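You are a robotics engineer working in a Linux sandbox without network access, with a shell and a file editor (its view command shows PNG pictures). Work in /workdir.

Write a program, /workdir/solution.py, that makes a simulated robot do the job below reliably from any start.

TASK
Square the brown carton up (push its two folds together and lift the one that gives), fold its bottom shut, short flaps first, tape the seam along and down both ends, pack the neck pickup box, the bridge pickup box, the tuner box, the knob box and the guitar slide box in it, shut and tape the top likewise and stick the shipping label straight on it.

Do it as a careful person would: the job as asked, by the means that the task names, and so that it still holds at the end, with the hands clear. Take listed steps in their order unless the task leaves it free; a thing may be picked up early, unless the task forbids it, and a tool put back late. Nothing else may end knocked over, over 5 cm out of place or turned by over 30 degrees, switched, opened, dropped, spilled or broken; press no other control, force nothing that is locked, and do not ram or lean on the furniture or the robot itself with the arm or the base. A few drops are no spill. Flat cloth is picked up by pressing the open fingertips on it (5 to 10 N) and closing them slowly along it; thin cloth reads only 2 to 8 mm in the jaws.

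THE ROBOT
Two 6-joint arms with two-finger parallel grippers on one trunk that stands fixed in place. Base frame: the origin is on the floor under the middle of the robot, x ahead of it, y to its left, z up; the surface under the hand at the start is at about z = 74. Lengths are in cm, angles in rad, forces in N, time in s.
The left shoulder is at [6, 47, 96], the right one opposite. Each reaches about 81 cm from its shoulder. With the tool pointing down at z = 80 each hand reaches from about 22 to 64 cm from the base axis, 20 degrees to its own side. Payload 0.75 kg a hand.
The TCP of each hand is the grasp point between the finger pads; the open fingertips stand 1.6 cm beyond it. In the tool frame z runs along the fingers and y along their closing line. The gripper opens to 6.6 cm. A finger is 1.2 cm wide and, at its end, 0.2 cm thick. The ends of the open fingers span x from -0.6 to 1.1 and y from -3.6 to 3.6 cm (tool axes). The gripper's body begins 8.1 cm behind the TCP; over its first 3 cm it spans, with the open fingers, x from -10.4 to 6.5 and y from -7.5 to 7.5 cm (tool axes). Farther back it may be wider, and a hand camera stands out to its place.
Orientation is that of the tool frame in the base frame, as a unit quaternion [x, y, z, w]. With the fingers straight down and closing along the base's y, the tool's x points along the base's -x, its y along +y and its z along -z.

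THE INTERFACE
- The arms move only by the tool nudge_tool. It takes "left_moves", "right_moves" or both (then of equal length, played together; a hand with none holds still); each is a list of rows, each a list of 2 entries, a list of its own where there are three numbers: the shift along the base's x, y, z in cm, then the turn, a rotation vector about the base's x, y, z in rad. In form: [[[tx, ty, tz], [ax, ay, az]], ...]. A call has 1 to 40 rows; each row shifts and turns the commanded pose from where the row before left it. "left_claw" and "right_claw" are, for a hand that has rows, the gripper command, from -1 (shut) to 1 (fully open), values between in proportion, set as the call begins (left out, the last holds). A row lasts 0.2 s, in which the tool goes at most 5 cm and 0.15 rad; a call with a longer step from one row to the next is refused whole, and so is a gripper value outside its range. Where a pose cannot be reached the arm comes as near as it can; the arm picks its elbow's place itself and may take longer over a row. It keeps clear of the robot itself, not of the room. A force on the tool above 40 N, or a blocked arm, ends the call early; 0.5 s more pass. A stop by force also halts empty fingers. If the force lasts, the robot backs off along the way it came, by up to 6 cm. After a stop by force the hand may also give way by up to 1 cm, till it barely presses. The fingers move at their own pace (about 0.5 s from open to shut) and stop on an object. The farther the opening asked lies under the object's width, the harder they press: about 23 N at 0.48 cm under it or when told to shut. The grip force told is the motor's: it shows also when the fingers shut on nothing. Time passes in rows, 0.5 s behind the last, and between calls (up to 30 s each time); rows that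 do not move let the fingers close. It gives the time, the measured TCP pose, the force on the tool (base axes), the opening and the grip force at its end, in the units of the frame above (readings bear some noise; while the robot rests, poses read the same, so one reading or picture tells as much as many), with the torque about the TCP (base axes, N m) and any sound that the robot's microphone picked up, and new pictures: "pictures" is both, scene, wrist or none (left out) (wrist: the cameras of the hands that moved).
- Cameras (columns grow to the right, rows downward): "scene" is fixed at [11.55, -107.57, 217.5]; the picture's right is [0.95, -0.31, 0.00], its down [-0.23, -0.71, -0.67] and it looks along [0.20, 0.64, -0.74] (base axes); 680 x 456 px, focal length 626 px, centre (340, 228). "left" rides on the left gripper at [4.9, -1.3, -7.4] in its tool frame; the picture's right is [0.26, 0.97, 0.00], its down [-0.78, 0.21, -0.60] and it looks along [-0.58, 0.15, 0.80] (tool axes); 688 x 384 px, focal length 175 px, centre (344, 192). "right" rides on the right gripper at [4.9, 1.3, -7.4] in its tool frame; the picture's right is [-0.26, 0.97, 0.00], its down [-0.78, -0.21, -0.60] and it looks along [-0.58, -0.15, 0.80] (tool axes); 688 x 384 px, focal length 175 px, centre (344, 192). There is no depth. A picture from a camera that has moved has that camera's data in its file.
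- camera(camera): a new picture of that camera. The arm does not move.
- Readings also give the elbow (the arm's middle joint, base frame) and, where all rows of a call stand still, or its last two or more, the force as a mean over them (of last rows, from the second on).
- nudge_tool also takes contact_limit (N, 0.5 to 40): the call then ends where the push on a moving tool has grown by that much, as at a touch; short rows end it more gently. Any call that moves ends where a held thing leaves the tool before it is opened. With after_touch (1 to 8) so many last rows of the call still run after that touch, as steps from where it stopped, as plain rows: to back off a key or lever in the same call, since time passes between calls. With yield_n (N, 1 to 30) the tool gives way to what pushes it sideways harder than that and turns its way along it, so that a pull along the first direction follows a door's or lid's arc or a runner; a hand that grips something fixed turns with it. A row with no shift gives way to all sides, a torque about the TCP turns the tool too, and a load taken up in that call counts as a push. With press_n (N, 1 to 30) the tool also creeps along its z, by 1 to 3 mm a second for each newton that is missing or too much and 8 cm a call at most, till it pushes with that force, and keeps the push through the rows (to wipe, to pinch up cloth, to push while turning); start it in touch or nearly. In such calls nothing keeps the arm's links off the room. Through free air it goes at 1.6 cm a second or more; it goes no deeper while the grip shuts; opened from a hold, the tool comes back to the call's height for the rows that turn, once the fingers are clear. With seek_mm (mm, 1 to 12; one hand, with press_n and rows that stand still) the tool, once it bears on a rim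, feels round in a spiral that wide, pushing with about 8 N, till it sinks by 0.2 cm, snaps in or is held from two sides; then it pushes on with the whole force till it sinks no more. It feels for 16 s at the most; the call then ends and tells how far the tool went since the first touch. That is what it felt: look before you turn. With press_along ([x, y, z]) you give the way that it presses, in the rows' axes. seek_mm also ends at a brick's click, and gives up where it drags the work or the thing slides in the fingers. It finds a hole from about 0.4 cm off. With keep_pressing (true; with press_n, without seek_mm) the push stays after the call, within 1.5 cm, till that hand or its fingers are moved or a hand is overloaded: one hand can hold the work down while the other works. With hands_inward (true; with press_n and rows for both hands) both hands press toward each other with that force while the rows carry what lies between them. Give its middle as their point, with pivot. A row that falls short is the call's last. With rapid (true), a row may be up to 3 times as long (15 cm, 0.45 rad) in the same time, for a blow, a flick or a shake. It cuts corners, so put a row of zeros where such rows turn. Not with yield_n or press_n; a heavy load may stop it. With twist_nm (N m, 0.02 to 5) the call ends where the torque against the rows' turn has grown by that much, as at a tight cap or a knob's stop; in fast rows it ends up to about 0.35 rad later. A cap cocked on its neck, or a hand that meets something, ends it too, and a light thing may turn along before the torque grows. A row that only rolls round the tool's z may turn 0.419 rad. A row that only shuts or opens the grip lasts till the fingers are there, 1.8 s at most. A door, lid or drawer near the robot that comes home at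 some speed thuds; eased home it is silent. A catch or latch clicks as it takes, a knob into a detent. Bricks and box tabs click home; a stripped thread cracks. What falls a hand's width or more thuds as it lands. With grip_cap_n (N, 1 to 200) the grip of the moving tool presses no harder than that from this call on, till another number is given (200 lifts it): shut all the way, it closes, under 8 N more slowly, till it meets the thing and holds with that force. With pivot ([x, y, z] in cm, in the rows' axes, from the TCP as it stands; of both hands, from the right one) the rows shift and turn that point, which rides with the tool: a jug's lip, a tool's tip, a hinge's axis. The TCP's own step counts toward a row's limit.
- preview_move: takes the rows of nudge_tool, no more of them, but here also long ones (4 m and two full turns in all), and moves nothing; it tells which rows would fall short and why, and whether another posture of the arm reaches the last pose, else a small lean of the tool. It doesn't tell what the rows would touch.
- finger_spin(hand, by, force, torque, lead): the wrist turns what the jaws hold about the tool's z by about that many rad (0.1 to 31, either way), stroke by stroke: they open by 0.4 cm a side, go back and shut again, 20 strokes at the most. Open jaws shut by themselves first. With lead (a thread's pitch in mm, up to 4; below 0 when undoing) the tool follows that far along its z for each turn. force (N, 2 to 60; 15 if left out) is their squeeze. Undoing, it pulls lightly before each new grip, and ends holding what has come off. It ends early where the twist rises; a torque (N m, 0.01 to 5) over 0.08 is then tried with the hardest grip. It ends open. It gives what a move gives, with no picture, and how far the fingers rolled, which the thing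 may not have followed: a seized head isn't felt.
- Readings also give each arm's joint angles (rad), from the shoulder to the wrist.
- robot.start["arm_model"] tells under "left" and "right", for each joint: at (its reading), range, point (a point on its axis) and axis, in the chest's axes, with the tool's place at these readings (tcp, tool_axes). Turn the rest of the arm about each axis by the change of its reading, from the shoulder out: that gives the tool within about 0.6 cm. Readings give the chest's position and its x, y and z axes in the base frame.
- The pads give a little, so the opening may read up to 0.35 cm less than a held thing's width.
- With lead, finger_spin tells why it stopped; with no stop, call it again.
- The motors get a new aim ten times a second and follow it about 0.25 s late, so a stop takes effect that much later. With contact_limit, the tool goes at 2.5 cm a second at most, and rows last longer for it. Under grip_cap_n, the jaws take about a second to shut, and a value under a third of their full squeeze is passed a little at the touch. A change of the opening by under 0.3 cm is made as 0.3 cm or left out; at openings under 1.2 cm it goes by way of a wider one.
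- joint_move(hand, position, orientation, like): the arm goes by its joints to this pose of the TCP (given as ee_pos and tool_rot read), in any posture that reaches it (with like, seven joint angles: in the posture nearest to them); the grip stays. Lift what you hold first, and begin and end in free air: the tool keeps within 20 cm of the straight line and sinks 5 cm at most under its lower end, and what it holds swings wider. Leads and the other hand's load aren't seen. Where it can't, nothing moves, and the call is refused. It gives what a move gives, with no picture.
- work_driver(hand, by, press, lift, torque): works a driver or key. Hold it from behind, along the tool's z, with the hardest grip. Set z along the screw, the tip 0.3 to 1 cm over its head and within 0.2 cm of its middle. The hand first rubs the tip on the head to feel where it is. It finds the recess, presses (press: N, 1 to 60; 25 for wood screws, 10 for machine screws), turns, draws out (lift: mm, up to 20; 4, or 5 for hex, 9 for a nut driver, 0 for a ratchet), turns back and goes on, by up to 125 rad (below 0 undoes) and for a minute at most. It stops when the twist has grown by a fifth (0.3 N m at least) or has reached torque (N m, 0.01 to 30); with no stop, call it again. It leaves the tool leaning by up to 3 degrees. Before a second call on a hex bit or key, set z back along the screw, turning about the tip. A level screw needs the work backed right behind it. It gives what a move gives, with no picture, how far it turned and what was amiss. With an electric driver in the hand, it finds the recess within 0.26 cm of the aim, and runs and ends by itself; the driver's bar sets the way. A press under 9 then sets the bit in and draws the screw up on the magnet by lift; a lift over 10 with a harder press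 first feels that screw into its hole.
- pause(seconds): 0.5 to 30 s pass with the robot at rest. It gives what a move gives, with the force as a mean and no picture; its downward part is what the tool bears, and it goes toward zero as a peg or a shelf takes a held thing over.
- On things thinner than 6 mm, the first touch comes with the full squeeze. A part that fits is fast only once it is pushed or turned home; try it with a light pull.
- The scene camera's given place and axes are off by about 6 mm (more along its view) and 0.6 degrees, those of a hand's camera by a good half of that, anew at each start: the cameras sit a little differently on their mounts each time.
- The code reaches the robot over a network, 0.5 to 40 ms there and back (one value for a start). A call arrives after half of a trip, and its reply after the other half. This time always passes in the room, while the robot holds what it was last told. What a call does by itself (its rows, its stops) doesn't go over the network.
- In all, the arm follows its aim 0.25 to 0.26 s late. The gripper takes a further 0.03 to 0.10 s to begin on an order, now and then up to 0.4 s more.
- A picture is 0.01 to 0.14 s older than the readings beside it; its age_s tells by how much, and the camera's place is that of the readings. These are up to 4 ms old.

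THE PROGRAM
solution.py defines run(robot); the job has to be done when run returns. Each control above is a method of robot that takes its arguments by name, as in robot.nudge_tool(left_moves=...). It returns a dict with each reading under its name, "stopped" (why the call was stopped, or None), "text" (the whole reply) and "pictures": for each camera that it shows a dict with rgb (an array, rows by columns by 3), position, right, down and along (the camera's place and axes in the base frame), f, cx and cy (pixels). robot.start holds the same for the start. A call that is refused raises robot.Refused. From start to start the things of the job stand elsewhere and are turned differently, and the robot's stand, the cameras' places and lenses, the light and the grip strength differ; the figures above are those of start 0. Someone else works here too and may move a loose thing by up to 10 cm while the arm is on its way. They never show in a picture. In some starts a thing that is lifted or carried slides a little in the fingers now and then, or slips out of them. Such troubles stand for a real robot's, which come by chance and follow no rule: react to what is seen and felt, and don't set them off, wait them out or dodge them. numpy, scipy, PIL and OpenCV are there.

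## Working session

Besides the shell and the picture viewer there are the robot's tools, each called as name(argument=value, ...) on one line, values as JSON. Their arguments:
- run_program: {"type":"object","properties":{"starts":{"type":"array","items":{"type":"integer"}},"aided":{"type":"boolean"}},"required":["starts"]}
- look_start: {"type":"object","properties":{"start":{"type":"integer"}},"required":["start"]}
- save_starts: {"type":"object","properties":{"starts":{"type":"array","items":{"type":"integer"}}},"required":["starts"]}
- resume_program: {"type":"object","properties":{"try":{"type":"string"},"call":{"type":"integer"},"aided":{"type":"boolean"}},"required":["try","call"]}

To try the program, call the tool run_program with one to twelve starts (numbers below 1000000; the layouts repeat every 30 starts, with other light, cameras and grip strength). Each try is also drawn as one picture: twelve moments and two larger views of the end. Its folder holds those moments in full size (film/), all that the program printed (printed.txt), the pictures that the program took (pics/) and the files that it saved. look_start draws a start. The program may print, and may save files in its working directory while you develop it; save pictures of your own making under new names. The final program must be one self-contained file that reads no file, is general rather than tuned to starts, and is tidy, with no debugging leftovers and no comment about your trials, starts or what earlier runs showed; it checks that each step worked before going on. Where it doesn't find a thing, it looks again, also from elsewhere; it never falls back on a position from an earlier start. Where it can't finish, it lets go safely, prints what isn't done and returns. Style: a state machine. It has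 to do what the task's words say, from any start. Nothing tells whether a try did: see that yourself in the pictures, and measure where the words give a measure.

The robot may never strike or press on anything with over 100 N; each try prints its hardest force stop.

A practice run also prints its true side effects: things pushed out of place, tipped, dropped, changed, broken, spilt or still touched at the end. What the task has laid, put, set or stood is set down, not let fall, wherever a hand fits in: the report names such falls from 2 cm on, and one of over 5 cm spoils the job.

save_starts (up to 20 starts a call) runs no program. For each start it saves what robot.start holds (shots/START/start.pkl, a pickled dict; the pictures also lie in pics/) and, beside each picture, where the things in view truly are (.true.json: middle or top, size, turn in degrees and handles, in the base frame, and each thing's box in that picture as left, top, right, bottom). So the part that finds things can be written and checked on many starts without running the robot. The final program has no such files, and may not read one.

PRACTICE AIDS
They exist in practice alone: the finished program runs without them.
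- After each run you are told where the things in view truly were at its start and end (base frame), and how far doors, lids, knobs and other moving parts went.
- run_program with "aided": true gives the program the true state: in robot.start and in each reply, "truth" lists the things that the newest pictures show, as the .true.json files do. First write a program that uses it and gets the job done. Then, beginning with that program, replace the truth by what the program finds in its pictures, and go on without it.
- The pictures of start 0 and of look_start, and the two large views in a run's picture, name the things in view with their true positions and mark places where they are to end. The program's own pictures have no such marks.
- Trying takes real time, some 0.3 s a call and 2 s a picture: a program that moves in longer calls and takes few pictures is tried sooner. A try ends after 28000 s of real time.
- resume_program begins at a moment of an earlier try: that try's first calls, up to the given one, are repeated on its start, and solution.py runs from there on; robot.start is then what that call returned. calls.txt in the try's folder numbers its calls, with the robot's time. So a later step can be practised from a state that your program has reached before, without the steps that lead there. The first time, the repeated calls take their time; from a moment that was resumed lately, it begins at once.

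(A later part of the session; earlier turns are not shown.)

```bash
cd /workdir && ls && wc -l src/*.py && cat b.sh l.sh && cat src/core.py
```

```text
__pycache__
b.sh
c.py
cat2.py
geo.py
kin.py
l.sh
last.sh
log.txt
mk.sh
mock.py
mont.py
pics
pk.py
q.py
runs
shots
solution.py
src
start0
tab.py
top.py
util.py
  327 src/core.py
   45 src/dev.py
   26 src/e1.py
   23 src/e10.py
   10 src/e11.py
   36 src/e12.py
   32 src/e13.py
   36 src/e14.py
   21 src/e15.py
   19 src/e16.py
   22 src/e2.py
   19 src/e3.py
   14 src/e4.py
   21 src/e5.py
   15 src/e6.py
   24 src/e7.py
   12 src/e8.py
   10 src/e9.py
    6 src/gunx.py
   41 src/label.py
  123 src/pack.py
    7 src/r1.py
    6 src/r2.py
    9 src/r3.py
    8 src/r4.py
   44 src/roll.py
   55 src/roll_old.py
   55 src/roll_station.py
  111 src/shut.py
   51 src/shut_mirror.py
   43 src/shut_old.py
   76 src/square.py
    6 src/t1.py
   24 src/t2.py
   12 src/t3.py
   71 src/tape.py
   61 src/truth.py
   15 src/tx.py
  100 src/xbase.py
   35 src/xkin.py
 1671 total
#!/bin/bash
cd /workdir; ./mk.sh src/square.py src/truth.py src/roll.py src/shut.py src/tape.py src/pack.py src/label.py "$@"
#!/bin/bash
/workdir/last.sh 230 | sed 's/ bbf=9.//; s/ bw=9.//; s/ fbf=9.//; s/ lbf=9.//; s/ lw=[89].//; s/ rbf=9.//; s/ rw=[89].//; s/ v \[[-0. ]*1\. *\]//; s/  */ /g; s/\[ /[/g'
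import re

import numpy as np
import cv2
from scipy.optimize import least_squares
from scipy.spatial.transform import Rotation

HANDS = ('left', 'right')
UP = np.array([0., 0., 1.])
TABLE = 74.0


# ---------------------------------------------------------------- geometry

def rot(v):
    return Rotation.from_rotvec(v).as_matrix()


def rotvec(R):
    return Rotation.from_matrix(R).as_rotvec()


def Rx(deg):
    return rot([np.radians(deg), 0, 0])


def Ry(deg):
    return rot([0, np.radians(deg), 0])


def Rz(deg):
    return rot([0, 0, np.radians(deg)])


def vec(*a):
    return np.array(a, float)


def unit(v):
    return np.asarray(v, float) / np.linalg.norm(v)


def heading(v):
    return np.degrees(np.arctan2(v[1], v[0]))


def wrap(deg, period=360):
    return (deg + period / 2) % period - period / 2


class Pose:
    """A rigid frame: a point p and the axes R."""

    def __init__(self, p=(0, 0, 0), R=np.eye(3)):
        self.p, self.R = np.array(p, float), np.array(R, float)

    def __matmul__(self, other):
        return Pose(self.p + self.R @ other.p, self.R @ other.R)

    def __call__(self, *x):
        return np.asarray(x[0] if len(x) == 1 else x, float) @ self.R.T + self.p

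    def __add__(self, shift):
        return Pose(self.p + shift, self.R)

    def __sub__(self, shift):
        return Pose(self.p - shift, self.R)

    def inv(self):
        return Pose(-self.R.T @ self.p, self.R.T)

    def local(self, x):
        return (np.asarray(x, float) - self.p) @ self.R

    def toward(self, other, t):
        return Pose(self.p + t * (other.p - self.p), rot(t * rotvec(other.R @ self.R.T)) @ self.R)

    def gap(self, other):
        """Distance in cm and angle in rad to another pose."""
        return np.linalg.norm(other.p - self.p), np.linalg.norm(rotvec(other.R @ self.R.T))

    @property
    def yaw(self):
        return heading(self.R[:, 0])


def tool(azimuth, tilt, roll=0):
    """Tool axes: fingers `tilt` degrees off straight down, towards `azimuth`."""
    return Rz(azimuth) @ Ry(-tilt) @ np.diag([-1., 1., -1.]) @ Rz(roll)


TIP = vec(0.25, 0, 1.6)


def place(point, R, part=TIP):
    """The tool pose that brings `part` (tool frame) to `point`."""
    return Pose(np.asarray(point, float) - R @ np.asarray(part, float), R)


# ---------------------------------------------------------------- the arms

class Arm:
    """Kinematics of one arm, and the play that friction leaves in its joints."""
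    UPPER, FORE, HAND, BEND = 30.59, 30.0, 19.98, 0.1965
    LOW = vec(-3.054, -1.815, 0.035, -3.054, -1.83, -3.054)
    HIGH = vec(3.054, 1.2217, 3.106, 3.054, 2.199, 3.054)

    def __init__(self, name):
        self.name = name
        self.shoulder = vec(6, 47 if name == 'left' else -47, 96)
        self.signs = vec(-1, 1, 1, -1, 1, -1) if name == 'left' else np.ones(6)
        self.q = self.sent = self.pose = self.goal = None

    def read(self, reply):
        self.pose = Pose(reply[self.name + '_ee_pos'],
                         Rotation.from_quat(reply[self.name + '_tool_rot']).as_matrix())
        told = np.delete(reply[self.name + '_joint angles'], 2) * self.signs
        q = self.joints(self.pose, told)
        self.q = told if q is None else q
        self.width = reply[self.name + '_grip_width']
        self.force = np.array(reply[self.name + '_wrist_force'])

    def forward(self, q):
        a, b, base = q[1] + self.BEND, q[1] + q[2], rot([0, 0, q[0]])
        wrist = self.shoulder + base @ (self.UPPER * vec(np.sin(a), 0, np.cos(a))
                                        + self.FORE * vec(np.sin(b), 0, np.cos(b)))
        R = base @ rot([0, b, 0]) @ rot([0, 0, q[3]]) @ rot([0, q[4], 0]) @ rot([0, 0, q[5]])
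        return Pose(wrist + self.HAND * R[:, 2], R)

    def joints(self, pose, near=None):
        """Joint angles for a pose (the wrist posture closest to `near`), or None."""
        w = pose.p - self.HAND * pose.R[:, 2] - self.shoulder
        c = (w @ w - self.UPPER ** 2 - self.FORE ** 2) / (2 * self.UPPER * self.FORE)
        if abs(c) > 1:
            return None
        yaw, e = np.arctan2(w[1], w[0]), np.arccos(c)
        a = np.arctan2(np.hypot(w[0], w[1]), w[2]) - np.arctan2(self.FORE * np.sin(e), self.UPPER + self.FORE * c)
        M = (rot([0, 0, yaw]) @ rot([0, a + e, 0])).T @ pose.R
        q = vec(yaw, a - self.BEND, e + self.BEND, np.arctan2(M[1, 2], M[0, 2]),
                np.arccos(np.clip(M[2, 2], -1, 1)), np.arctan2(M[2, 1], -M[2, 0]))
        if near is None:
            return q
        flipped = q * [1, 1, 1, 1, -1, 1] + [0, 0, 0, np.pi, 0, np.pi]
        both = [near + wrap(x - near, 2 * np.pi) for x in (q, flipped)]
        return min(both, key=lambda x: np.abs(x - near).sum())

    def margin(self, pose):
        """How far (rad) the nearest joint is from its limit; negative out of reach."""
        q = self.joints(pose)
        if q is None:
            return -1.
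        return min((q - self.LOW).min(), (self.HIGH - q).min(), q[2] - self.BEND - 0.25)

    def play(self, q):
        """Per joint: the sag under gravity and half the width of the friction band."""
        a = np.sin(q[1] + self.BEND)
        return vec(0, 22 * a - 6, 4, 0, 2, 0) * 1e-3, vec(3, 7 + 9.5 * abs(a), 7, 3, 3, 3) * 1e-3

    def rows(self, poses):
        """Rows that lead the tool through `poses`, each joint led past its friction."""
        sag, band = self.play(self.q)
        q = anchor = self.joints(self.goal, self.q)
        side = np.clip((self.sent + sag - q) / band, -1, 1)
        last, rows = self.forward(self.sent), []
        for pose in poses:
            q = self.joints(pose, q)
            if q is None:
                raise Failed('the %s hand cannot reach %s' % (self.name, pose.p.round()))
            moved = np.abs(q - anchor) > 0.002
            side = np.where(moved, np.sign(q - anchor), side)
            anchor = np.where(moved, q, anchor)
            sag, band = self.play(q)
            self.sent = q - sag + side * band
            aim = self.forward(self.sent)
            aim = last.toward(aim, 1 / max(1, *np.divide(last.gap(aim), (4.9, .148))))
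            rows.append([(aim.p - last.p).tolist(), rotvec(aim.R @ last.R.T).tolist()])
            last = aim
        self.goal, self.side = poses[-1], side
        return rows

    def relearn(self, before):
        """After a free move: explain the pose reached by the friction band alone."""
        sag, band = self.play(self.q)
        slid = (self.q - before) * self.side > 0.004
        inside = np.clip((self.sent + sag - self.q) / band, -0.8, 0.8)
        self.sent = self.q - sag + band * np.where(slid, self.side, inside)
        self.goal = self.pose

    def bear(self, along, force):
        """After a press: the command lies beyond the friction band, in the pressing direction."""
        sag, band = self.play(self.q)
        J = np.array([self.forward(self.q + 1e-3 * e).p - self.forward(self.q).p for e in np.eye(6)]) * 10
        torque = J @ unit(along) * force
        self.side = np.clip(torque / 0.5, -1, 1)
        self.sent, self.goal = self.q - sag + band * self.side, self.pose

    def reset(self):
        self.sent, self.goal, self.side = self.q.copy(), self.pose, np.zeros(6)


class Failed(Exception):
    """A step did not work."""


class Body:
    """Both arms, moved by target poses."""
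    STILL = [[0, 0, 0], [0, 0, 0]]

    def __init__(self, robot):
        self.robot = robot
        self.arm = {h: Arm(h) for h in HANDS}
        self.left, self.right = self.arm['left'], self.arm['right']
        self.take(robot.start)
        for arm in self.arm.values():
            arm.reset()

    def take(self, reply):
        self.reply = reply
        for arm in self.arm.values():
            arm.read(reply)
        return reply

    def nudge(self, **args):
        return self.take(self.robot.nudge_tool(**args))

    def move(self, left=None, right=None, step=2.5, turn=0.11, free=True, wait=0, holding=False, **args):
        """Goes through a pose or a list of poses per hand.

        With `free` false the hand may bear on something, and what it falls short is kept as a push.
        """
        paths = {h: p if isinstance(p, list) else [p] for h, p in zip(HANDS, (left, right)) if p is not None}
        legs = max(map(len, paths.values()))
        paths = {h: [self.arm[h].goal] + p + p[-1:] * (legs - len(p)) for h, p in paths.items()}
        dense = {h: [] for h in paths}
        for i in range(legs):
            gaps = [p[i].gap(p[i + 1]) for p in paths.values()]
            n = int(np.ceil(max(max(d / step, a / turn, 1e-6) for d, a in gaps)))
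            for h, p in paths.items():
                dense[h] += [p[i].toward(p[i + 1], (k + 1) / n) for k in range(n)]
        for h in dense:
            dense[h] += dense[h][-1:] * wait
        done = 0
        while done < len(dense[h]):
            before = {h: self.arm[h].q for h in dense}
            self.nudge(**{h + '_moves': self.arm[h].rows(p[done:done + 40]) for h, p in dense.items()}, **args)
            why = self.reply['stopped'] or 'out of reach' in self.reply['text'] and 'a pose is out of reach'
            if not why:
                done += 40
                continue
            for h in dense:
                self.arm[h].reset()
            if holding or 'left the tool' not in why:
                raise Failed(why)
            done += int(re.search(r'row (\d+)', why).group(1))
        if free:
            for h in dense:
                self.arm[h].relearn(before[h])

    def reach(self, left=None, right=None, tolerance=0.2, tries=3, **args):
        """A free move, corrected until the hands are within `tolerance` of their last poses."""
        self.move(left, right, **args)
        ends = {h: p[-1] if isinstance(p, list) else p for h, p in zip(HANDS, (left, right)) if p is not None}
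        for _ in range(tries):
            off = {h: p for h, p in ends.items() if np.any(np.array(self.arm[h].pose.gap(p)) > [tolerance, 0.025])}
            if not off:
                break
            self.move(**off)

    def travel(self, height, left=None, right=None, **args):
        """Up to `height` (of the fingertips), across by the joints, and down to the poses."""
        paths = {}
        for h, end in zip(HANDS, (left, right)):
            if end is None:
                continue
            arm = self.arm[h]
            a, b = (p + UP * max(0, height - p(TIP)[2]) for p in (arm.goal, end))
            qa, qb = arm.joints(a, arm.q), arm.joints(b)
            if qa is None or qb is None:
                raise Failed('the %s hand cannot reach %s' % (h, end.p.round()))
            across = [arm.forward(qa + (qb - qa) * t) for t in np.linspace(0, 1, 7)]
            paths[h] = [p + UP * max(0, height - p(TIP)[2]) for p in across] + [end]
        self.move(step=4, turn=0.13, **paths, **args)

    def swing(self, hand, pose, bend, **args):
        """Goes by the joints to a pose, with the wrist bent down (1) or up (-1)."""
        arm = self.arm[hand]
        start, end = arm.joints(arm.goal, arm.q), arm.joints(pose, vec(0, 0, 0, 0, bend, 0))
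        if end is None:
            raise Failed('the %s hand cannot reach %s' % (hand, pose.p.round()))
        if start[4] * end[4] < 0:
            before, after = (np.r_[(start + t * (end - start))[:3], 0, side * .45, end[3] + end[5]] for t, side in ((.5, -bend), (.5, bend)))
            self.sweep(hand, start, before, **args)
            goal = arm.forward(after)
            self.take(self.robot.joint_move(hand=hand, position=goal.p.tolist(), orientation=Rotation.from_matrix(goal.R).as_quat().tolist(),
                                            like=np.insert(after * arm.signs, 2, 0).tolist()))
            arm.reset()
            start = arm.q
        self.sweep(hand, start, end, **args)

    def sweep(self, hand, start, end, **args):
        shares = np.linspace(0, 1, 2 + int(np.abs(end - start).max() / .35))[1:]
        self.move(**{hand: [self.arm[hand].forward(start + (end - start) * t) for t in shares]}, step=4, turn=.13, **args)

    def grip(self, wait=4, **claws):
        """Sets the openings (cm; 0 shuts) of the named hands, which stay where they are."""
        args = {k: claws.pop(k) for k in list(claws) if k not in HANDS}
        for h, width in claws.items():
            args[h + '_claw'] = claw(width)
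            args[h + '_moves'] = [self.STILL] * wait
        self.nudge(**args)

    def press(self, hand, force, along=-UP, rows=12, keep=False):
        """Creeps along a direction until the hand pushes with `force`, then runs the rows (or so many still ones)."""
        extra = {'keep_pressing': True} if keep else {}
        rows = [self.STILL] * rows if isinstance(rows, int) else rows
        self.nudge(**{hand + '_moves': rows}, press_n=force, press_along=list(map(float, along)), **extra)
        self.arm[hand].bear(along, force)

    def rub(self, hand, poses, force, along=-UP, keep=False, **args):
        """Goes through poses while pushing with `force` along a direction."""
        extra = {'keep_pressing': True} if keep else {}
        self.move(**{hand: poses}, free=False, press_n=force, press_along=list(map(float, along)), **extra, **args)
        self.arm[hand].bear(along, force)


def claw(width):
    return float(np.clip(width / 3.3 - 1, -1, 1))
```

```bash
cd /workdir && cat src/square.py src/roll.py src/truth.py src/dev.py
```

```text
# ---------------------------------------------------------------- the job

LONG, WIDE, DEEP, FLAP = 22.6, 16.6, 10.1, 8.0
LOWER = vec(0.25, -3.3, 1.6)
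REST = {'left': place((36, 36, 102), tool(-25, 10, 0)), 'right': place((34, -62, 100), tool(-28, 10, 0))}
GRIP = place((-4.6, -1.76, -.9), tool(0, 35, 0), (0, 0, 0))
PARK = Pose((52, -64, 76.9), Rz(-50))
BENCH = Pose((50.5, 2, TABLE), Rz(-90))


class Squaring:
    def floor(self, hand, part=TIP):
        """Touches what lies under a fingertip; gives the height at which it is felt."""
        self.press(hand, 5)
        return self.arm[hand].pose(part)[2] - TABLE

    def take_gun(self):
        hold = self.see_gun() @ GRIP
        self.travel(90, right=hold + UP * 5, right_claw=claw(5.4))
        self.reach(right=hold, step=1)
        self.grip(right=0, wait=6); sh(self,'right','gun')
        self.move(right=hold + UP * 10)

    def lay_gun(self, spot):
        hold = spot @ GRIP
        self.travel(84, right=hold + UP * 1.5)
        self.press('right', 5); sh(self,'right','lay')
        self.grip(right=5.4)
        self.move(right=hold + UP * 10)

    def carry_flat(self):
        middle = Pose((8, 0, 0))
        now, want = self.see_flat() @ middle, BENCH @ middle
        left = lambda u, w: place((u, 0, w), tool(25, 8, 0))
        right = lambda u, w: place((u, 0, w), tool(155, 18, 100))
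        self.travel(86, left=now @ left(-20.6, 1.5), right=now @ right(21, 1.5), left_claw=-1, right_claw=-1)
        wl, wr = self.floor('left') + .1, self.floor('right') + .3; print('floors', wl, wr)
        self.move(left=now @ left(-20.6, wl), right=now @ right(21, wr))
        left, right = left(-18.3, wl), right(17.6, wr)
        self.move(left=now @ left, right=now @ right, step=.6, free=False); sh(self,'left',F=now); sh(self,'right',F=now)
        half = Pose((now.p[0], (now.p[1] + want.p[1]) / 2, TABLE), now.R)
        path = [half] + [half.toward(want, t) for t in (.25, .5, .75, 1)]
        self.move(left=[p @ left for p in path], right=[p @ right for p in path], step=.9, free=False); sh(self,'left',F=want); sh(self,'right',F=want)
        self.move(left=want @ (left + (-2.5, 0, 1)), right=want @ (right + (3, 0, 1)))
        P = self.see_flat(); print('carry', want.p - now.p, now.yaw, 'left over', P(middle.p) - want.p, P.yaw)

    def open_tube(self):
        P = self.see_flat()
        U, V, Y = P.R[:, 0], P.R[:, 1], P.yaw + 90
        lift = tool(Y + 70, 20, 105)
        pin = lambda v, w: place(P(2.3, v, w), tool(Y, 54, 90))
        self.travel(84, left=pin(-9, 2.8), right=place(P(28.5, -3, 1.5), lift, LOWER), left_claw=-1, right_claw=1)
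        low, floor = self.floor('left') - 1.15, self.floor('right', LOWER); print('floors', low, floor)
        self.move(left=[pin(-9, low + 3), pin(-14.2, low + 3)], right=place(P(28.5, -3, floor + .3), lift, LOWER))
        self.reach(left=pin(-14.2, low + .5), tolerance=.15)
        self.move(left=pin(-12.3, low + .45), step=.5)
        self.move(left=[pin(-11.7, low + .15), pin(-11.2, low - .2)], step=.2, free=False)
        self.press('left', 12, keep=True, rows=8); sh(self,'left','pin',F=P)
        P = self.see_flat()

        def arc(a):
            t = min(1, a / 45)
            R = tool(Y + 70, np.interp(a, (0, 30, 90, 150), (20, 50, 50, 32)), 105)
            return place(P(vec(11, -3, floor) + Ry(-a) @ vec(15.5 - 2 * t, 0, -.15 * t)), R, LOWER)
        self.move(right=arc(0) + UP * .2 - U * .3, step=.5, free=False)
        self.move(right=[arc(a) for a in (5, 10, 15, 20, 30, 45)], step=.7, free=False); ang(self,'45'); assert self.see_tube()[1]>25
        angle = 45
        for _ in range(5):
            self.move(right=[arc(a) for a in np.linspace(angle, 136, 8)], step=1.3, free=False, wait=15); ang(self,'top')
            self.move(right=[arc(a) for a in np.linspace(136, 68, 8)], step=.9, free=False); ang(self,'rest')
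            if self.see_tube()[1] > 88:
                break
            angle = 68
        self.move(right=self.right.goal + U * 4, left=[self.left.goal + UP, self.left.goal + UP * 6 - V * 3]); ang(self,'free')


SIDE = {'left': 1, 'right': -1}
STATION = Pose((42, -15.5, TABLE), Rz(36))
MIDDLE = Pose((42, 0, TABLE))
HOLD = 3.3
ON_SKIRT, ON_BOTTOM = DEEP / 2 + FLAP + .05, DEEP / 2 + .2


def level(K):
    """The level frame at the carton's middle whose y runs along its length, to the left."""
    u = K.R[:, 0]
    return Pose(K.p, Rz(wrap(heading(u) + 90, 180)))


def clasp(hand, out=0., z=HOLD, lean=16):
    """The pose of a hand whose pads' ends bear on an end wall, in the level frame."""
    s = SIDE[hand]
    return place((0, s * (LONG / 2 + out), z), tool(-90 * s, 90 - lean))


def pinch(hand, bend=0., back=0., tilt=-14, x=2.5):
    """The pose of a hand on a short flap of the upright carton, bent inward by `bend` degrees."""
    s = SIDE[hand]
    return Pose((x, s * 11.15, 4.7), Rx(s * bend)) @ Pose((0, 0, 5.6 + back), tool(0, tilt))


class Turning:
    def stand_up(self, end, bend):
        F = level(self.see_box()) @ Pose(R=Ry(-90))
        both = lambda *frames, **how: {h: [f @ pinch(h, **how) for f in frames] for h in HANDS}
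        self.travel(92, **{h: p[0] for h, p in both(F, back=6.5).items()}, left_claw=claw(5), right_claw=claw(5))
        self.reach(**both(F), step=1.2)
        self.grip(left=0, right=0, wait=6); sh(self,'left',F=F); sh(self,'right',F=F); self.see_box()
        high = TABLE + 17
        a, b = F + UP * (high - F.p[2]), end + UP * (high - end.p[2])
        self.move(**both(a), step=1.2); self.K = a @ Pose(R=Rz(-90)); assert self.see_box().p[2] > high - 3
        self.move(**{h: [(a.toward(b, t) - UP * 2 * t ** 3) @ pinch(h, -25 * t ** 3) for t in np.linspace(0, 1, 10)[1:]] for h in HANDS}, step=1.5, turn=.08); self.see_box()
        self.move(**both(end, bend=-25), step=.6, free=False); self.K = end @ Pose(R=Rz(-90)); self.see_box()

    def let_go(self, F):
        loose = {h: F @ Pose(pinch(h, -3).p, pinch(h, -25).R) for h in HANDS}
        self.move(**loose, step=.8, left_claw=1, right_claw=1); self.see_box()
        self.move(**{h: p + UP * 5.5 for h, p in loose.items()}, step=1.2); self.see_box()
def things(b,*cams):
    T={}
    for c in cams or ('scene',):
        T.update({t['name']:t for t in look(b,c)['truth']})
    return T
def wall(b):
    """true frame of the front wall: u, v (toward the top), w (into the carton)"""
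    for cam in ('scene','left','right'):
        T=things(b,cam)
        g=lambda n:T.get('brown carton '+n)
        if 'brown carton' in T and T['brown carton']['tilt']<5:
            c=T['brown carton']; return Pose(vec(c['centre'][0],c['centre'][1],74),Rz(c['yaw'])),T
        if g('inside'):
            i=g('inside'); R=Rz(i['yaw'])
            return Pose(vec(i['top'][0],i['top'][1],74)+R@vec(0,4.5,0),R),T
PARTS={'front bottom flap':((0,-5.05,-8.15),(-1,0,0)),'front top flap':((0,5.05,-8.15),(1,0,0)),'back bottom flap':((0,-5.05,8.15),(1,0,0)),'back top flap':((0,5.05,8.15),(-1,0,0)),
 'right bottom flap':((11.15,-4.7,0),(0,0,-1)),'right top flap':((11.15,4.7,0),(0,0,1)),'left bottom flap':((-11.15,-4.7,0),(0,0,1)),'left top flap':((-11.15,4.7,0),(0,0,-1)),
 'right wall':((11.15,0,0),(0,-1,0)),'left wall':((-11.15,0,0),(0,-1,0)),'back wall':((0,0,8.15),(0,-1,0))}
def boxpose(T):
    A=[];B=[];a=[];bb=[]
    for n,(p,ax) in PARTS.items():
        t=T.get('brown carton '+n)
        if t: A.append(p);B.append(t['centre' if 'wall' in n else 'pivot']);a.append(ax);bb.append(t['axis'])
    A,B,a,bb=(np.array(x,float) for x in (A,B,a,bb))
    R=Rotation.align_vectors(np.vstack([B-B.mean(0),bb*8]),np.vstack([A-A.mean(0),a*8]))[0].as_matrix()
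    return Pose(B.mean(0)-R@A.mean(0),R)
class Truth:
    def see_flat(b): return wall(b)[0]
    def see_tube(b):
        P,T=wall(b)
        for n in ('right wall','left wall'):
            if 'brown carton '+n in T: return P,T['brown carton '+n]['now']
        return P,180-T['brown carton back wall']['now']
    def see_gun(b):
        for cam in ('scene','right','left'):
            t=things(b,cam).get('red tape gun')
            if t: return Pose(t['centre'],Rz(t['yaw']))
        return b.peek_gun()
    def peek_gun(b):
        b.travel(95,right=place((42,-30,95),tool(0,25,0)))
        t=things(b,'right','scene')['red tape gun']; return Pose(t['centre'],Rz(t['yaw']))
    def see_box(b):
        if MOCK: return b.K
        T=things(b,'scene'); 
        if sum('brown carton '+n in T for n in PARTS)<3: T.update(things(b,'left','right'))
        K=boxpose(T)
        print('BOX t',b.reply['time_s'],K.p,'u',K.R[:,0],'v',K.R[:,1],' '.join(''.join(w[0] for w in n.split()[2:])+'=%.0f'%t['now'] for n,t in sorted(T.items()) if 'now' in t and abs(t['now'])>1.5))
        return K
    def see_item(b,name,*cams):
        for cam in cams+('scene','left','right'):
            t=things(b,cam).get(name)
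            if t: return Pose(t['centre'],Rz(t['yaw']))
    def where(b,name,F,cam='scene'):
        T=things(b,cam)
        print('  ',*['%s %s y%.0f t%.0f'%(n[:4],F.local(t['centre']).round(1),wrap(t['yaw']-F.yaw,180),t['tilt']) for n,t in T.items() if n.endswith('box') and (n==name or name is None) and abs(F.local(t['centre'])[1])<13])
    def obstacles(b,name):
        things(b,'scene'); L=TRUTH['shipping label']; L=Pose(L['centre'],Rz(L['yaw']))
        O=[(L@Pose((0,0,-3.75)),(7.6,11.4,7.5)),(L@Pose((0,2.6,-3.75)),(12,11.8,7.5)),(level(b.see_box()),(29,33,22))]
        return O+[(Pose(t['centre'],Rz(t['yaw'])),t['size']) for n,t in TRUTH.items() if n.endswith('box') and n!=name]
    def see_label(b):
        things(b,'scene'); L=TRUTH['shipping label']; return Pose(L['centre'],Rz(L['yaw']))

import builtins,pickle,json
MOCK=globals().get('MOCK',False)
np.set_printoptions(precision=2, suppress=True, linewidth=170, legacy='1.25')
_LOG=open('log.txt','w')
def print(*a): builtins.print(*a,file=_LOG); _LOG.flush()
_take=Body.take
TRUTH={}
def take(s,o):
    _take(s,o)
    for t in o.get('truth',[]) or []: TRUTH[t['name']]=t
    if o.get('stopped'): print('STOP',o['stopped'][:90])
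    extra=[l for l in o.get('text','').split('\n') if l and not l.startswith(('left_','right_','time_s','chest','left joints','right joints','truth','stopped','picture','stops so'))]
    if extra and o is not s.robot.start: print('  TXT',str(extra)[:400])
    return o
Body.take=take
def sh(b,h,tag='',part=TIP,F=None):
    a=b.arm[h]; p=a.pose(part)
    print(tag,h[0],'tip',(p if F is None else F.local(p)).round(2),'F',a.force.round(),'w',a.width)
def cart(b,tag=''):
    T={t['name']:t for t in b.reply['truth']}
    s=' '.join(''.join(w[0] for w in n.split()[2:])+'=%.0f'%t['now'] for n,t in sorted(T.items()) if 'now' in t)
    c=T.get('brown carton'); i=T.get('brown carton inside')
    print(tag,'t',b.reply['time_s'],s,(c['centre'],c['yaw'],c['tilt']) if c else '', (i['top'],i['yaw']) if i else '')
def look(b,*cams):
    for c in cams:
        o=b.robot.camera(camera=c)
        for t in o.get('truth',[]) or []: TRUTH[t['name']]=t
    return o
CAMS={'left':(vec(4.9,-1.3,-7.4),np.array([[.26,.97,0],[-.78,.21,-.6],[-.58,.15,.8]])),'right':(vec(4.9,1.3,-7.4),np.array([[-.26,.97,0],[-.78,-.21,-.6],[-.58,-.15,.8]]))}
def aim(h,tgt,dist,R,px=(344,120)):
    c,A=CAMS[h]; d=unit(A.T@vec((px[0]-344)/175,(px[1]-192)/175,1))
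    return place(tgt,R,c+dist*d)
def where(b):
    """true frame of the front wall (lying carton)"""
    o=look(b,'scene'); T={t['name']:t for t in o['truth']}
    if 'brown carton' in T:
        c=T['brown carton']; return Pose(vec(c['centre'][0],c['centre'][1],74),Rz(c['yaw']))
    i=T['brown carton inside']; R=Rz(i['yaw'])
    return Pose(vec(i['top'][0],i['top'][1],74)+R@vec(0,4.5,0),R)
def ang(b,tag=''):
    o=look(b,'scene'); T={t['name']:t for t in o['truth']}
    s=' '.join(''.join(w[0] for w in n.split()[2:])+'=%.0f'%t['now'] for n,t in sorted(T.items()) if 'now' in t and abs(t['now'])>1.5)
    c=T.get('brown carton')
    print(tag,'t',b.reply['time_s'],s,(c['centre'],c['yaw'],c['tilt']) if c else '')
```

```bash
cd /workdir && cat src/shut.py src/tape.py
```

```text
def prod(hand, y, z):
    """A hand with its shut fingertips over the middle of a short flap."""
    s = SIDE[hand]
    return place((0, s * y, z), tool(-90 * s, 42))


def fork(y, z, lean=0., gap=4., x=-6.1):
    """The left hand astride the near long flap, its inner fingertip at (x, y, z) over the short flap."""
    return place((x, y, z), Ry(lean) @ tool(-90, 42), (.25, gap / 2, 1.6))


def on_long(side, angle, y, r=6., off=.5):
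    """A point just outside the near (-1) or far (1) long flap when it is folded by `angle`."""
    return vec(side * 8.15, y, 5.05) + Ry(-side * angle) @ vec(side * off, 0, r)


def span(z):
    """The left hand with its open fingertips on either side of the seam."""
    return place((0, 5, z), tool(-90, 38))


class Shutting:
    def st(b, tag, F):
        print(tag, *['%s %s %s %.0f w%.1f' % (h[0], F.local(b.arm[h].pose(TIP)), b.arm[h].force.round(), np.degrees(b.arm[h].pose.gap(b.arm[h].goal)[1]), b.arm[h].width) for h in HANDS]); b.see_box()

    def tuck(self, low=3.2, wide=0):
        F = level(self.see_box())
        both = lambda *steps: {h: [F @ prod(h, *a) for a in steps] for h in HANDS}
        forks = lambda *steps: [F @ fork(*a) for a in steps]
        self.move(**{h: [self.arm[h].goal + vec(0, SIDE[h] * 4, 0), F @ prod(h, 17 + wide, 14), F @ prod(h, 14.5 + wide, 10 - wide / 3)] for h in HANDS}, left_claw=-1, right_claw=-1)
        self.move(**both((13.5, 10), (7.5, 9.5), (6.3, 7), (6.8, low)), step=.9, free=False); self.st('down', F)
        self.move(left=[F @ prod('left', 7.5, 9), F @ prod('left', 14, 9.5)], step=1.5); self.st('up', F)
        self.reach(left=forks((14, 9, 0, 6.6)), left_claw=1)
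        self.move(left=forks((7.3, 8.5, 0, 6.6), (7.3, low + .4, 0, 6.6)), step=.9, free=False); self.st('fork', F)
        self.move(left=forks((7.3, low + .4)), step=.7, free=False, left_claw=claw(4)); self.st('fork', F)
        self.move(left=forks((7.3, low + .4, 15, 3), (7.3, low + .4, 28, 3)), turn=.06, free=False, left_claw=claw(3)); self.st(30, F)
        self.move(left=forks((7.3, 3.9, 40, 1.4, -6.3), (7.3, 4.4, 54, 1.4, -6.3)), turn=.05, free=False, left_claw=claw(1.4)); self.st(47, F)
        self.press('left', 12, keep=True, rows=5); self.st('anchor', F)
        self.move(right=[F @ prod('right', 7, 8), F @ prod('right', 12, 16)], step=1.5); self.st('out', F)
        F = level(self.see_box())
        far = lambda a, off=.5, r=7.: F @ place(on_long(1, a, -max(0, a - 45) / 40, r, off), tool(75, 46))
        self.move(right=[far(0, 4.5) + vec(-3, -9, 5), far(0, 4.5) + vec(0, -5, 3), far(0, 4.5) + vec(0, -2, -1)]); self.st('far', F)
        self.move(right=[far(a) for a in (0, 15, 30)], step=.6, free=False); self.st(30, F)
        self.move(right=[far(a) for a in (45, 60, 75, 92)], step=.6, free=False); self.st(90, F)
        self.move(right=[far(60), far(35, 1)], step=1.2); self.st('off', F)
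        F = level(self.see_box())
        self.move(right=[far(a, r=6.3) for a in (45, 60, 75, 92)], step=.8, free=False); self.st(90, F)
        self.press('right', 14, keep=True, rows=6); self.st('pressed', F)
        out = self.left.pose + self.left.pose.R @ vec(0, 0, -.6) + UP * .4
        self.move(left=[out, out + F.R[:, 1] * 8], step=.8, left_claw=claw(3)); self.st('left out', F)
        F = level(self.see_box())
        near = lambda a, off=.5, r=6.8: F @ place(on_long(-1, a, 5.5, r, off), tool(-90, 44))
        self.move(left=[near(0, 2) + vec(0, 11, 0), near(0, 2)], left_claw=-1); self.st('near', F)
        self.move(left=[near(a) for a in (10, 25, 45)], step=.6, free=False); self.st(45, F)
        self.move(left=[near(a, r=6.5) for a in (60, 78, 96)], step=.6, free=False); self.st(88, F)
        self.press('left', 14, rows=6); self.st('held', F)
        self.move(left=[near(70), near(40), near(40) + vec(0, 10, 3)], right=[far(70), far(40), far(40) + vec(0, -14, 3)]); self.st('free', F)

    def hold_shut(self):
        F = level(self.see_box())
        self.swing('left', F @ (span(14) + (0, 10, 0)), 1, left_claw=1)
        self.move(left=F @ span(11.5))
        self.reach(left=F @ span(11))
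        self.move(left=F @ span(5.3), step=.7, free=False); self.st('span', F)
        self.press('left', 16, keep=True, rows=6); self.st('held', F)


class Carrying:
    def close_in(self, at, F, squeeze, left_width):
        """`at(out)` gives the poses of both hands, that far off the end walls."""
        for h, p in at(2.5).items():
            self.swing(h, p + UP * 7, -SIDE[h], **{h + '_claw': claw(left_width if h == 'left' else 6.6)})
        self.reach(**at(1.5))
        self.move(**at(-squeeze), step=.6, free=False); self.st('clasp', F)

    def open_out(self, F):
        away = {h: F.R[:, 1] * SIDE[h] for h in HANDS}
        self.move(**{h: self.arm[h].goal + away[h] * 3.8 + UP * .5 for h in HANDS}, step=.6); self.st('loose', F)
        self.move(**{h: F @ clasp(h, 4, 15) for h in HANDS})

    def shift(self, to, squeeze=1.8):
        F = level(self.see_box())
        end = to + UP * (F.p[2] - TABLE)
        both = lambda *frames: {h: [f @ clasp(h, -squeeze) for f in frames] for h in HANDS}
        self.close_in(lambda out: {h: F @ clasp(h, out) for h in HANDS}, F, squeeze, 6.6)
        self.move(**both(F + UP * 2.5), step=.6, free=False); self.st('lifted', F)
        self.move(**both(*[F.toward(end, t) + UP * 2.5 for t in np.linspace(0, 1, 6)]), step=1, turn=.06, free=False); self.K = end @ Pose(R=Rz(-90)); self.st('over', end)
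        self.move(**both(end), step=.5, free=False); self.st('down', end)
        self.open_out(end)

    def flip(self, to, squeeze=1.8):
        F = level(self.see_box())
        start, end = F + UP * .4, to + UP * (ON_BOTTOM - .6)

        def pair(G, angle, out=-squeeze):
            turn = Ry(180 - angle)
            left = clasp('left', out, 0, np.interp(angle, (0, 180), (9, 14))) + turn @ vec(0, 0, 3)
            right = Pose(R=turn) @ clasp('right', out, 1.3, np.interp(angle, (0, 90, 180), (-16, -6, 16)))
            return {'left': G @ left, 'right': G @ right}
        both = lambda *steps: {h: [pair(*a)[h] for a in steps] for h in HANDS}
        self.close_in(lambda out: pair(start, 0, out), F, squeeze, 0)
        a, b = (G + UP * (TABLE + 18 - G.p[2]) for G in (start, end))
        self.move(**both((a, 0)), step=.8, free=False); self.st('lifted', F)
        self.move(**both(*[(a.toward(b, t), 0) for t in np.linspace(0, 1, 6)]), step=1.2, turn=.06, free=False); self.st('over', end)
        for k in (0, 90):
            self.move(**both(*[(b, k + t) for t in np.linspace(0, 90, 7)]), turn=.07, free=False); self.K = end @ Pose(R=Rz(-90)); self.st('turned', end)
        self.move(**both((end + UP * 2.5, 180)), step=1, free=False); self.st('low', end)
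        self.move(**both((end, 180)), step=.4, free=False); self.st('down', end)
        self.open_out(end + UP * .6)


ROLLER = vec(14.1, -5, 0)
WIELD = place((-4.6, -1.76, -.9), tool(0, 38, 180), (0, 0, 0))


def gun_at(roller, lean):
    """The upright gun with its roller at a point, its handle leaning `lean` degrees towards +y."""
    return place(roller, Rx(-lean) @ np.array([[0, 0, -1], [0, -1, 0], [-1, 0, 0.]]), ROLLER)


class Taping:
    def heard(b): return ' '.join(l for l in b.reply['text'].split('\n') if l.startswith('heard'))

    def roller_off(b, tag, F, *cams):
        G = b.right.pose @ WIELD.inv(); x = F.R.T @ G.R[:, 0]; read = F.local(G(ROLLER))
        g = things(b, *(cams or ('scene',))).get('red tape gun'); s = ''; true = None
        if g and not MOCK:
            c, h = F.local(g['centre']), F.local(g['handles'][0]); d = h - c; L = np.degrees(np.arctan2(d[1], d[2])) - 10.6; a = np.radians(L)
            true = c + vec(-d[0] * 1.5, 5 * np.cos(a) - 14.1 * np.sin(a), -14.1 * np.cos(a) - 5 * np.sin(a)); s = 'true %s L=%.0f' % (true, L)
        print(tag, 't', b.reply['time_s'], 'roller', read, 'L=%.0f' % np.degrees(np.arctan2(-x[1], -x[2])), 'F', b.right.force.round(), 'w', b.right.width, s)
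        if true is not None: b.off = true - read - (.2, 0, 0)

    def wield(self):
        hold = self.see_gun() @ WIELD
        self.travel(92, right=hold + UP * 5, right_claw=claw(5.4))
        self.reach(right=hold, step=1)
        self.grip(right=0, wait=6); sh(self,'right','gun')
        self.move(right=hold + UP * 22)

    def tape(self):
        F = level(self.see_box()); self.off = vec(0, 0, 0); Y = F.R[:, 1]
        at = lambda y, z, lean: F @ gun_at(vec(0, y, z) - self.off, lean) @ WIELD
        cal = lambda tag, *c: self.roller_off(tag, F, *c)
        self.swing('right', at(-18, 9, -45), 1); cal('up', 'left', 'right', 'scene')
        self.reach(right=at(-15.5, .3, -52)); cal('before', 'left', 'right', 'scene')
        self.reach(right=at(-13.6, .3, -52))
        self.press('right', 6, Y); cal('wall', 'right', 'scene')
        self.rub('right', at(-12.6, 4, -52), 5, Y, step=.3)
        self.move(right=[at(-13, 6.8, -48), at(-11.8, 7.6, -35), at(-9.5, 7.4, -15)], step=.5, turn=.05); cal('over', 'left', 'right', 'scene')
        self.move(right=at(-9.3, 7, -15), step=.5)
        self.press('right', 5, rows=8)
        self.rub('right', at(-2.5, 6.4, -15), 5, step=.3); cal('along', 'left', 'right', 'scene')
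        L = self.left.goal
        hold = lambda F: F @ place((4.9, 7.5, 5.3), tool(-140, 54))
        self.move(left=[L + UP * 2, L + F.R @ vec(3, 4, 3), hold(F) + F.R @ vec(1, 1, 2.5)], left_claw=-1)
        G = level(self.see_box())
        self.reach(left=hold(G) + UP * 1.2); sh(self,'left',F=G)
        self.press('left', 16, keep=True); self.see_box(); sh(self,'left',F=G)
        self.rub('right', at(3, 6.4, -12), 5, step=.3)
        self.rub('right', at(8.5, 6.4, 8), 5, step=.3); cal('along')
        height = lambda: F.local((self.right.pose @ WIELD.inv())(ROLLER))[2]
        top = height()
        for y in np.arange(10, 14.1, .6):
            self.rub('right', at(y, height() + self.off[2], 10), 5, step=.2, wait=2); print('edge', y, F.local((self.right.pose @ WIELD.inv())(ROLLER)) + self.off)
            if height() < top - .4: break
        cal('edge')
        self.move(right=[at(13.2, 6.6, 20), at(13.9, 6, 40), at(14, 4.8, 58)], step=.5, turn=.05); cal('round'); self.see_box()
        self.move(right=at(13.4, 4.3, 58), step=.4)
        self.press('right', 5, -Y); cal('wall')
        self.rub('right', at(12.6, -1, 58), 5, -Y, step=.3); cal('down', 'right', 'scene'); self.see_box(); sh(self,'left',F=G)
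        self.move(right=[at(15.5, -.5, 54), at(16, 11, 35)], step=1); print(self.heard())
        self.move(right=[at(5, 11, 0), at(-18, 10, -45)]); cal('away', 'left', 'scene')

    def rest_gun(self, spot):
        hold = spot @ WIELD
        self.swing('right', hold + UP * 22, 1)
        self.reach(right=hold + UP * 2.5)
        self.press('right', 5, rows=16); sh(self,'right','lay')
        self.grip(right=5.4)
        self.move(right=self.right.goal + UP * 12)
```

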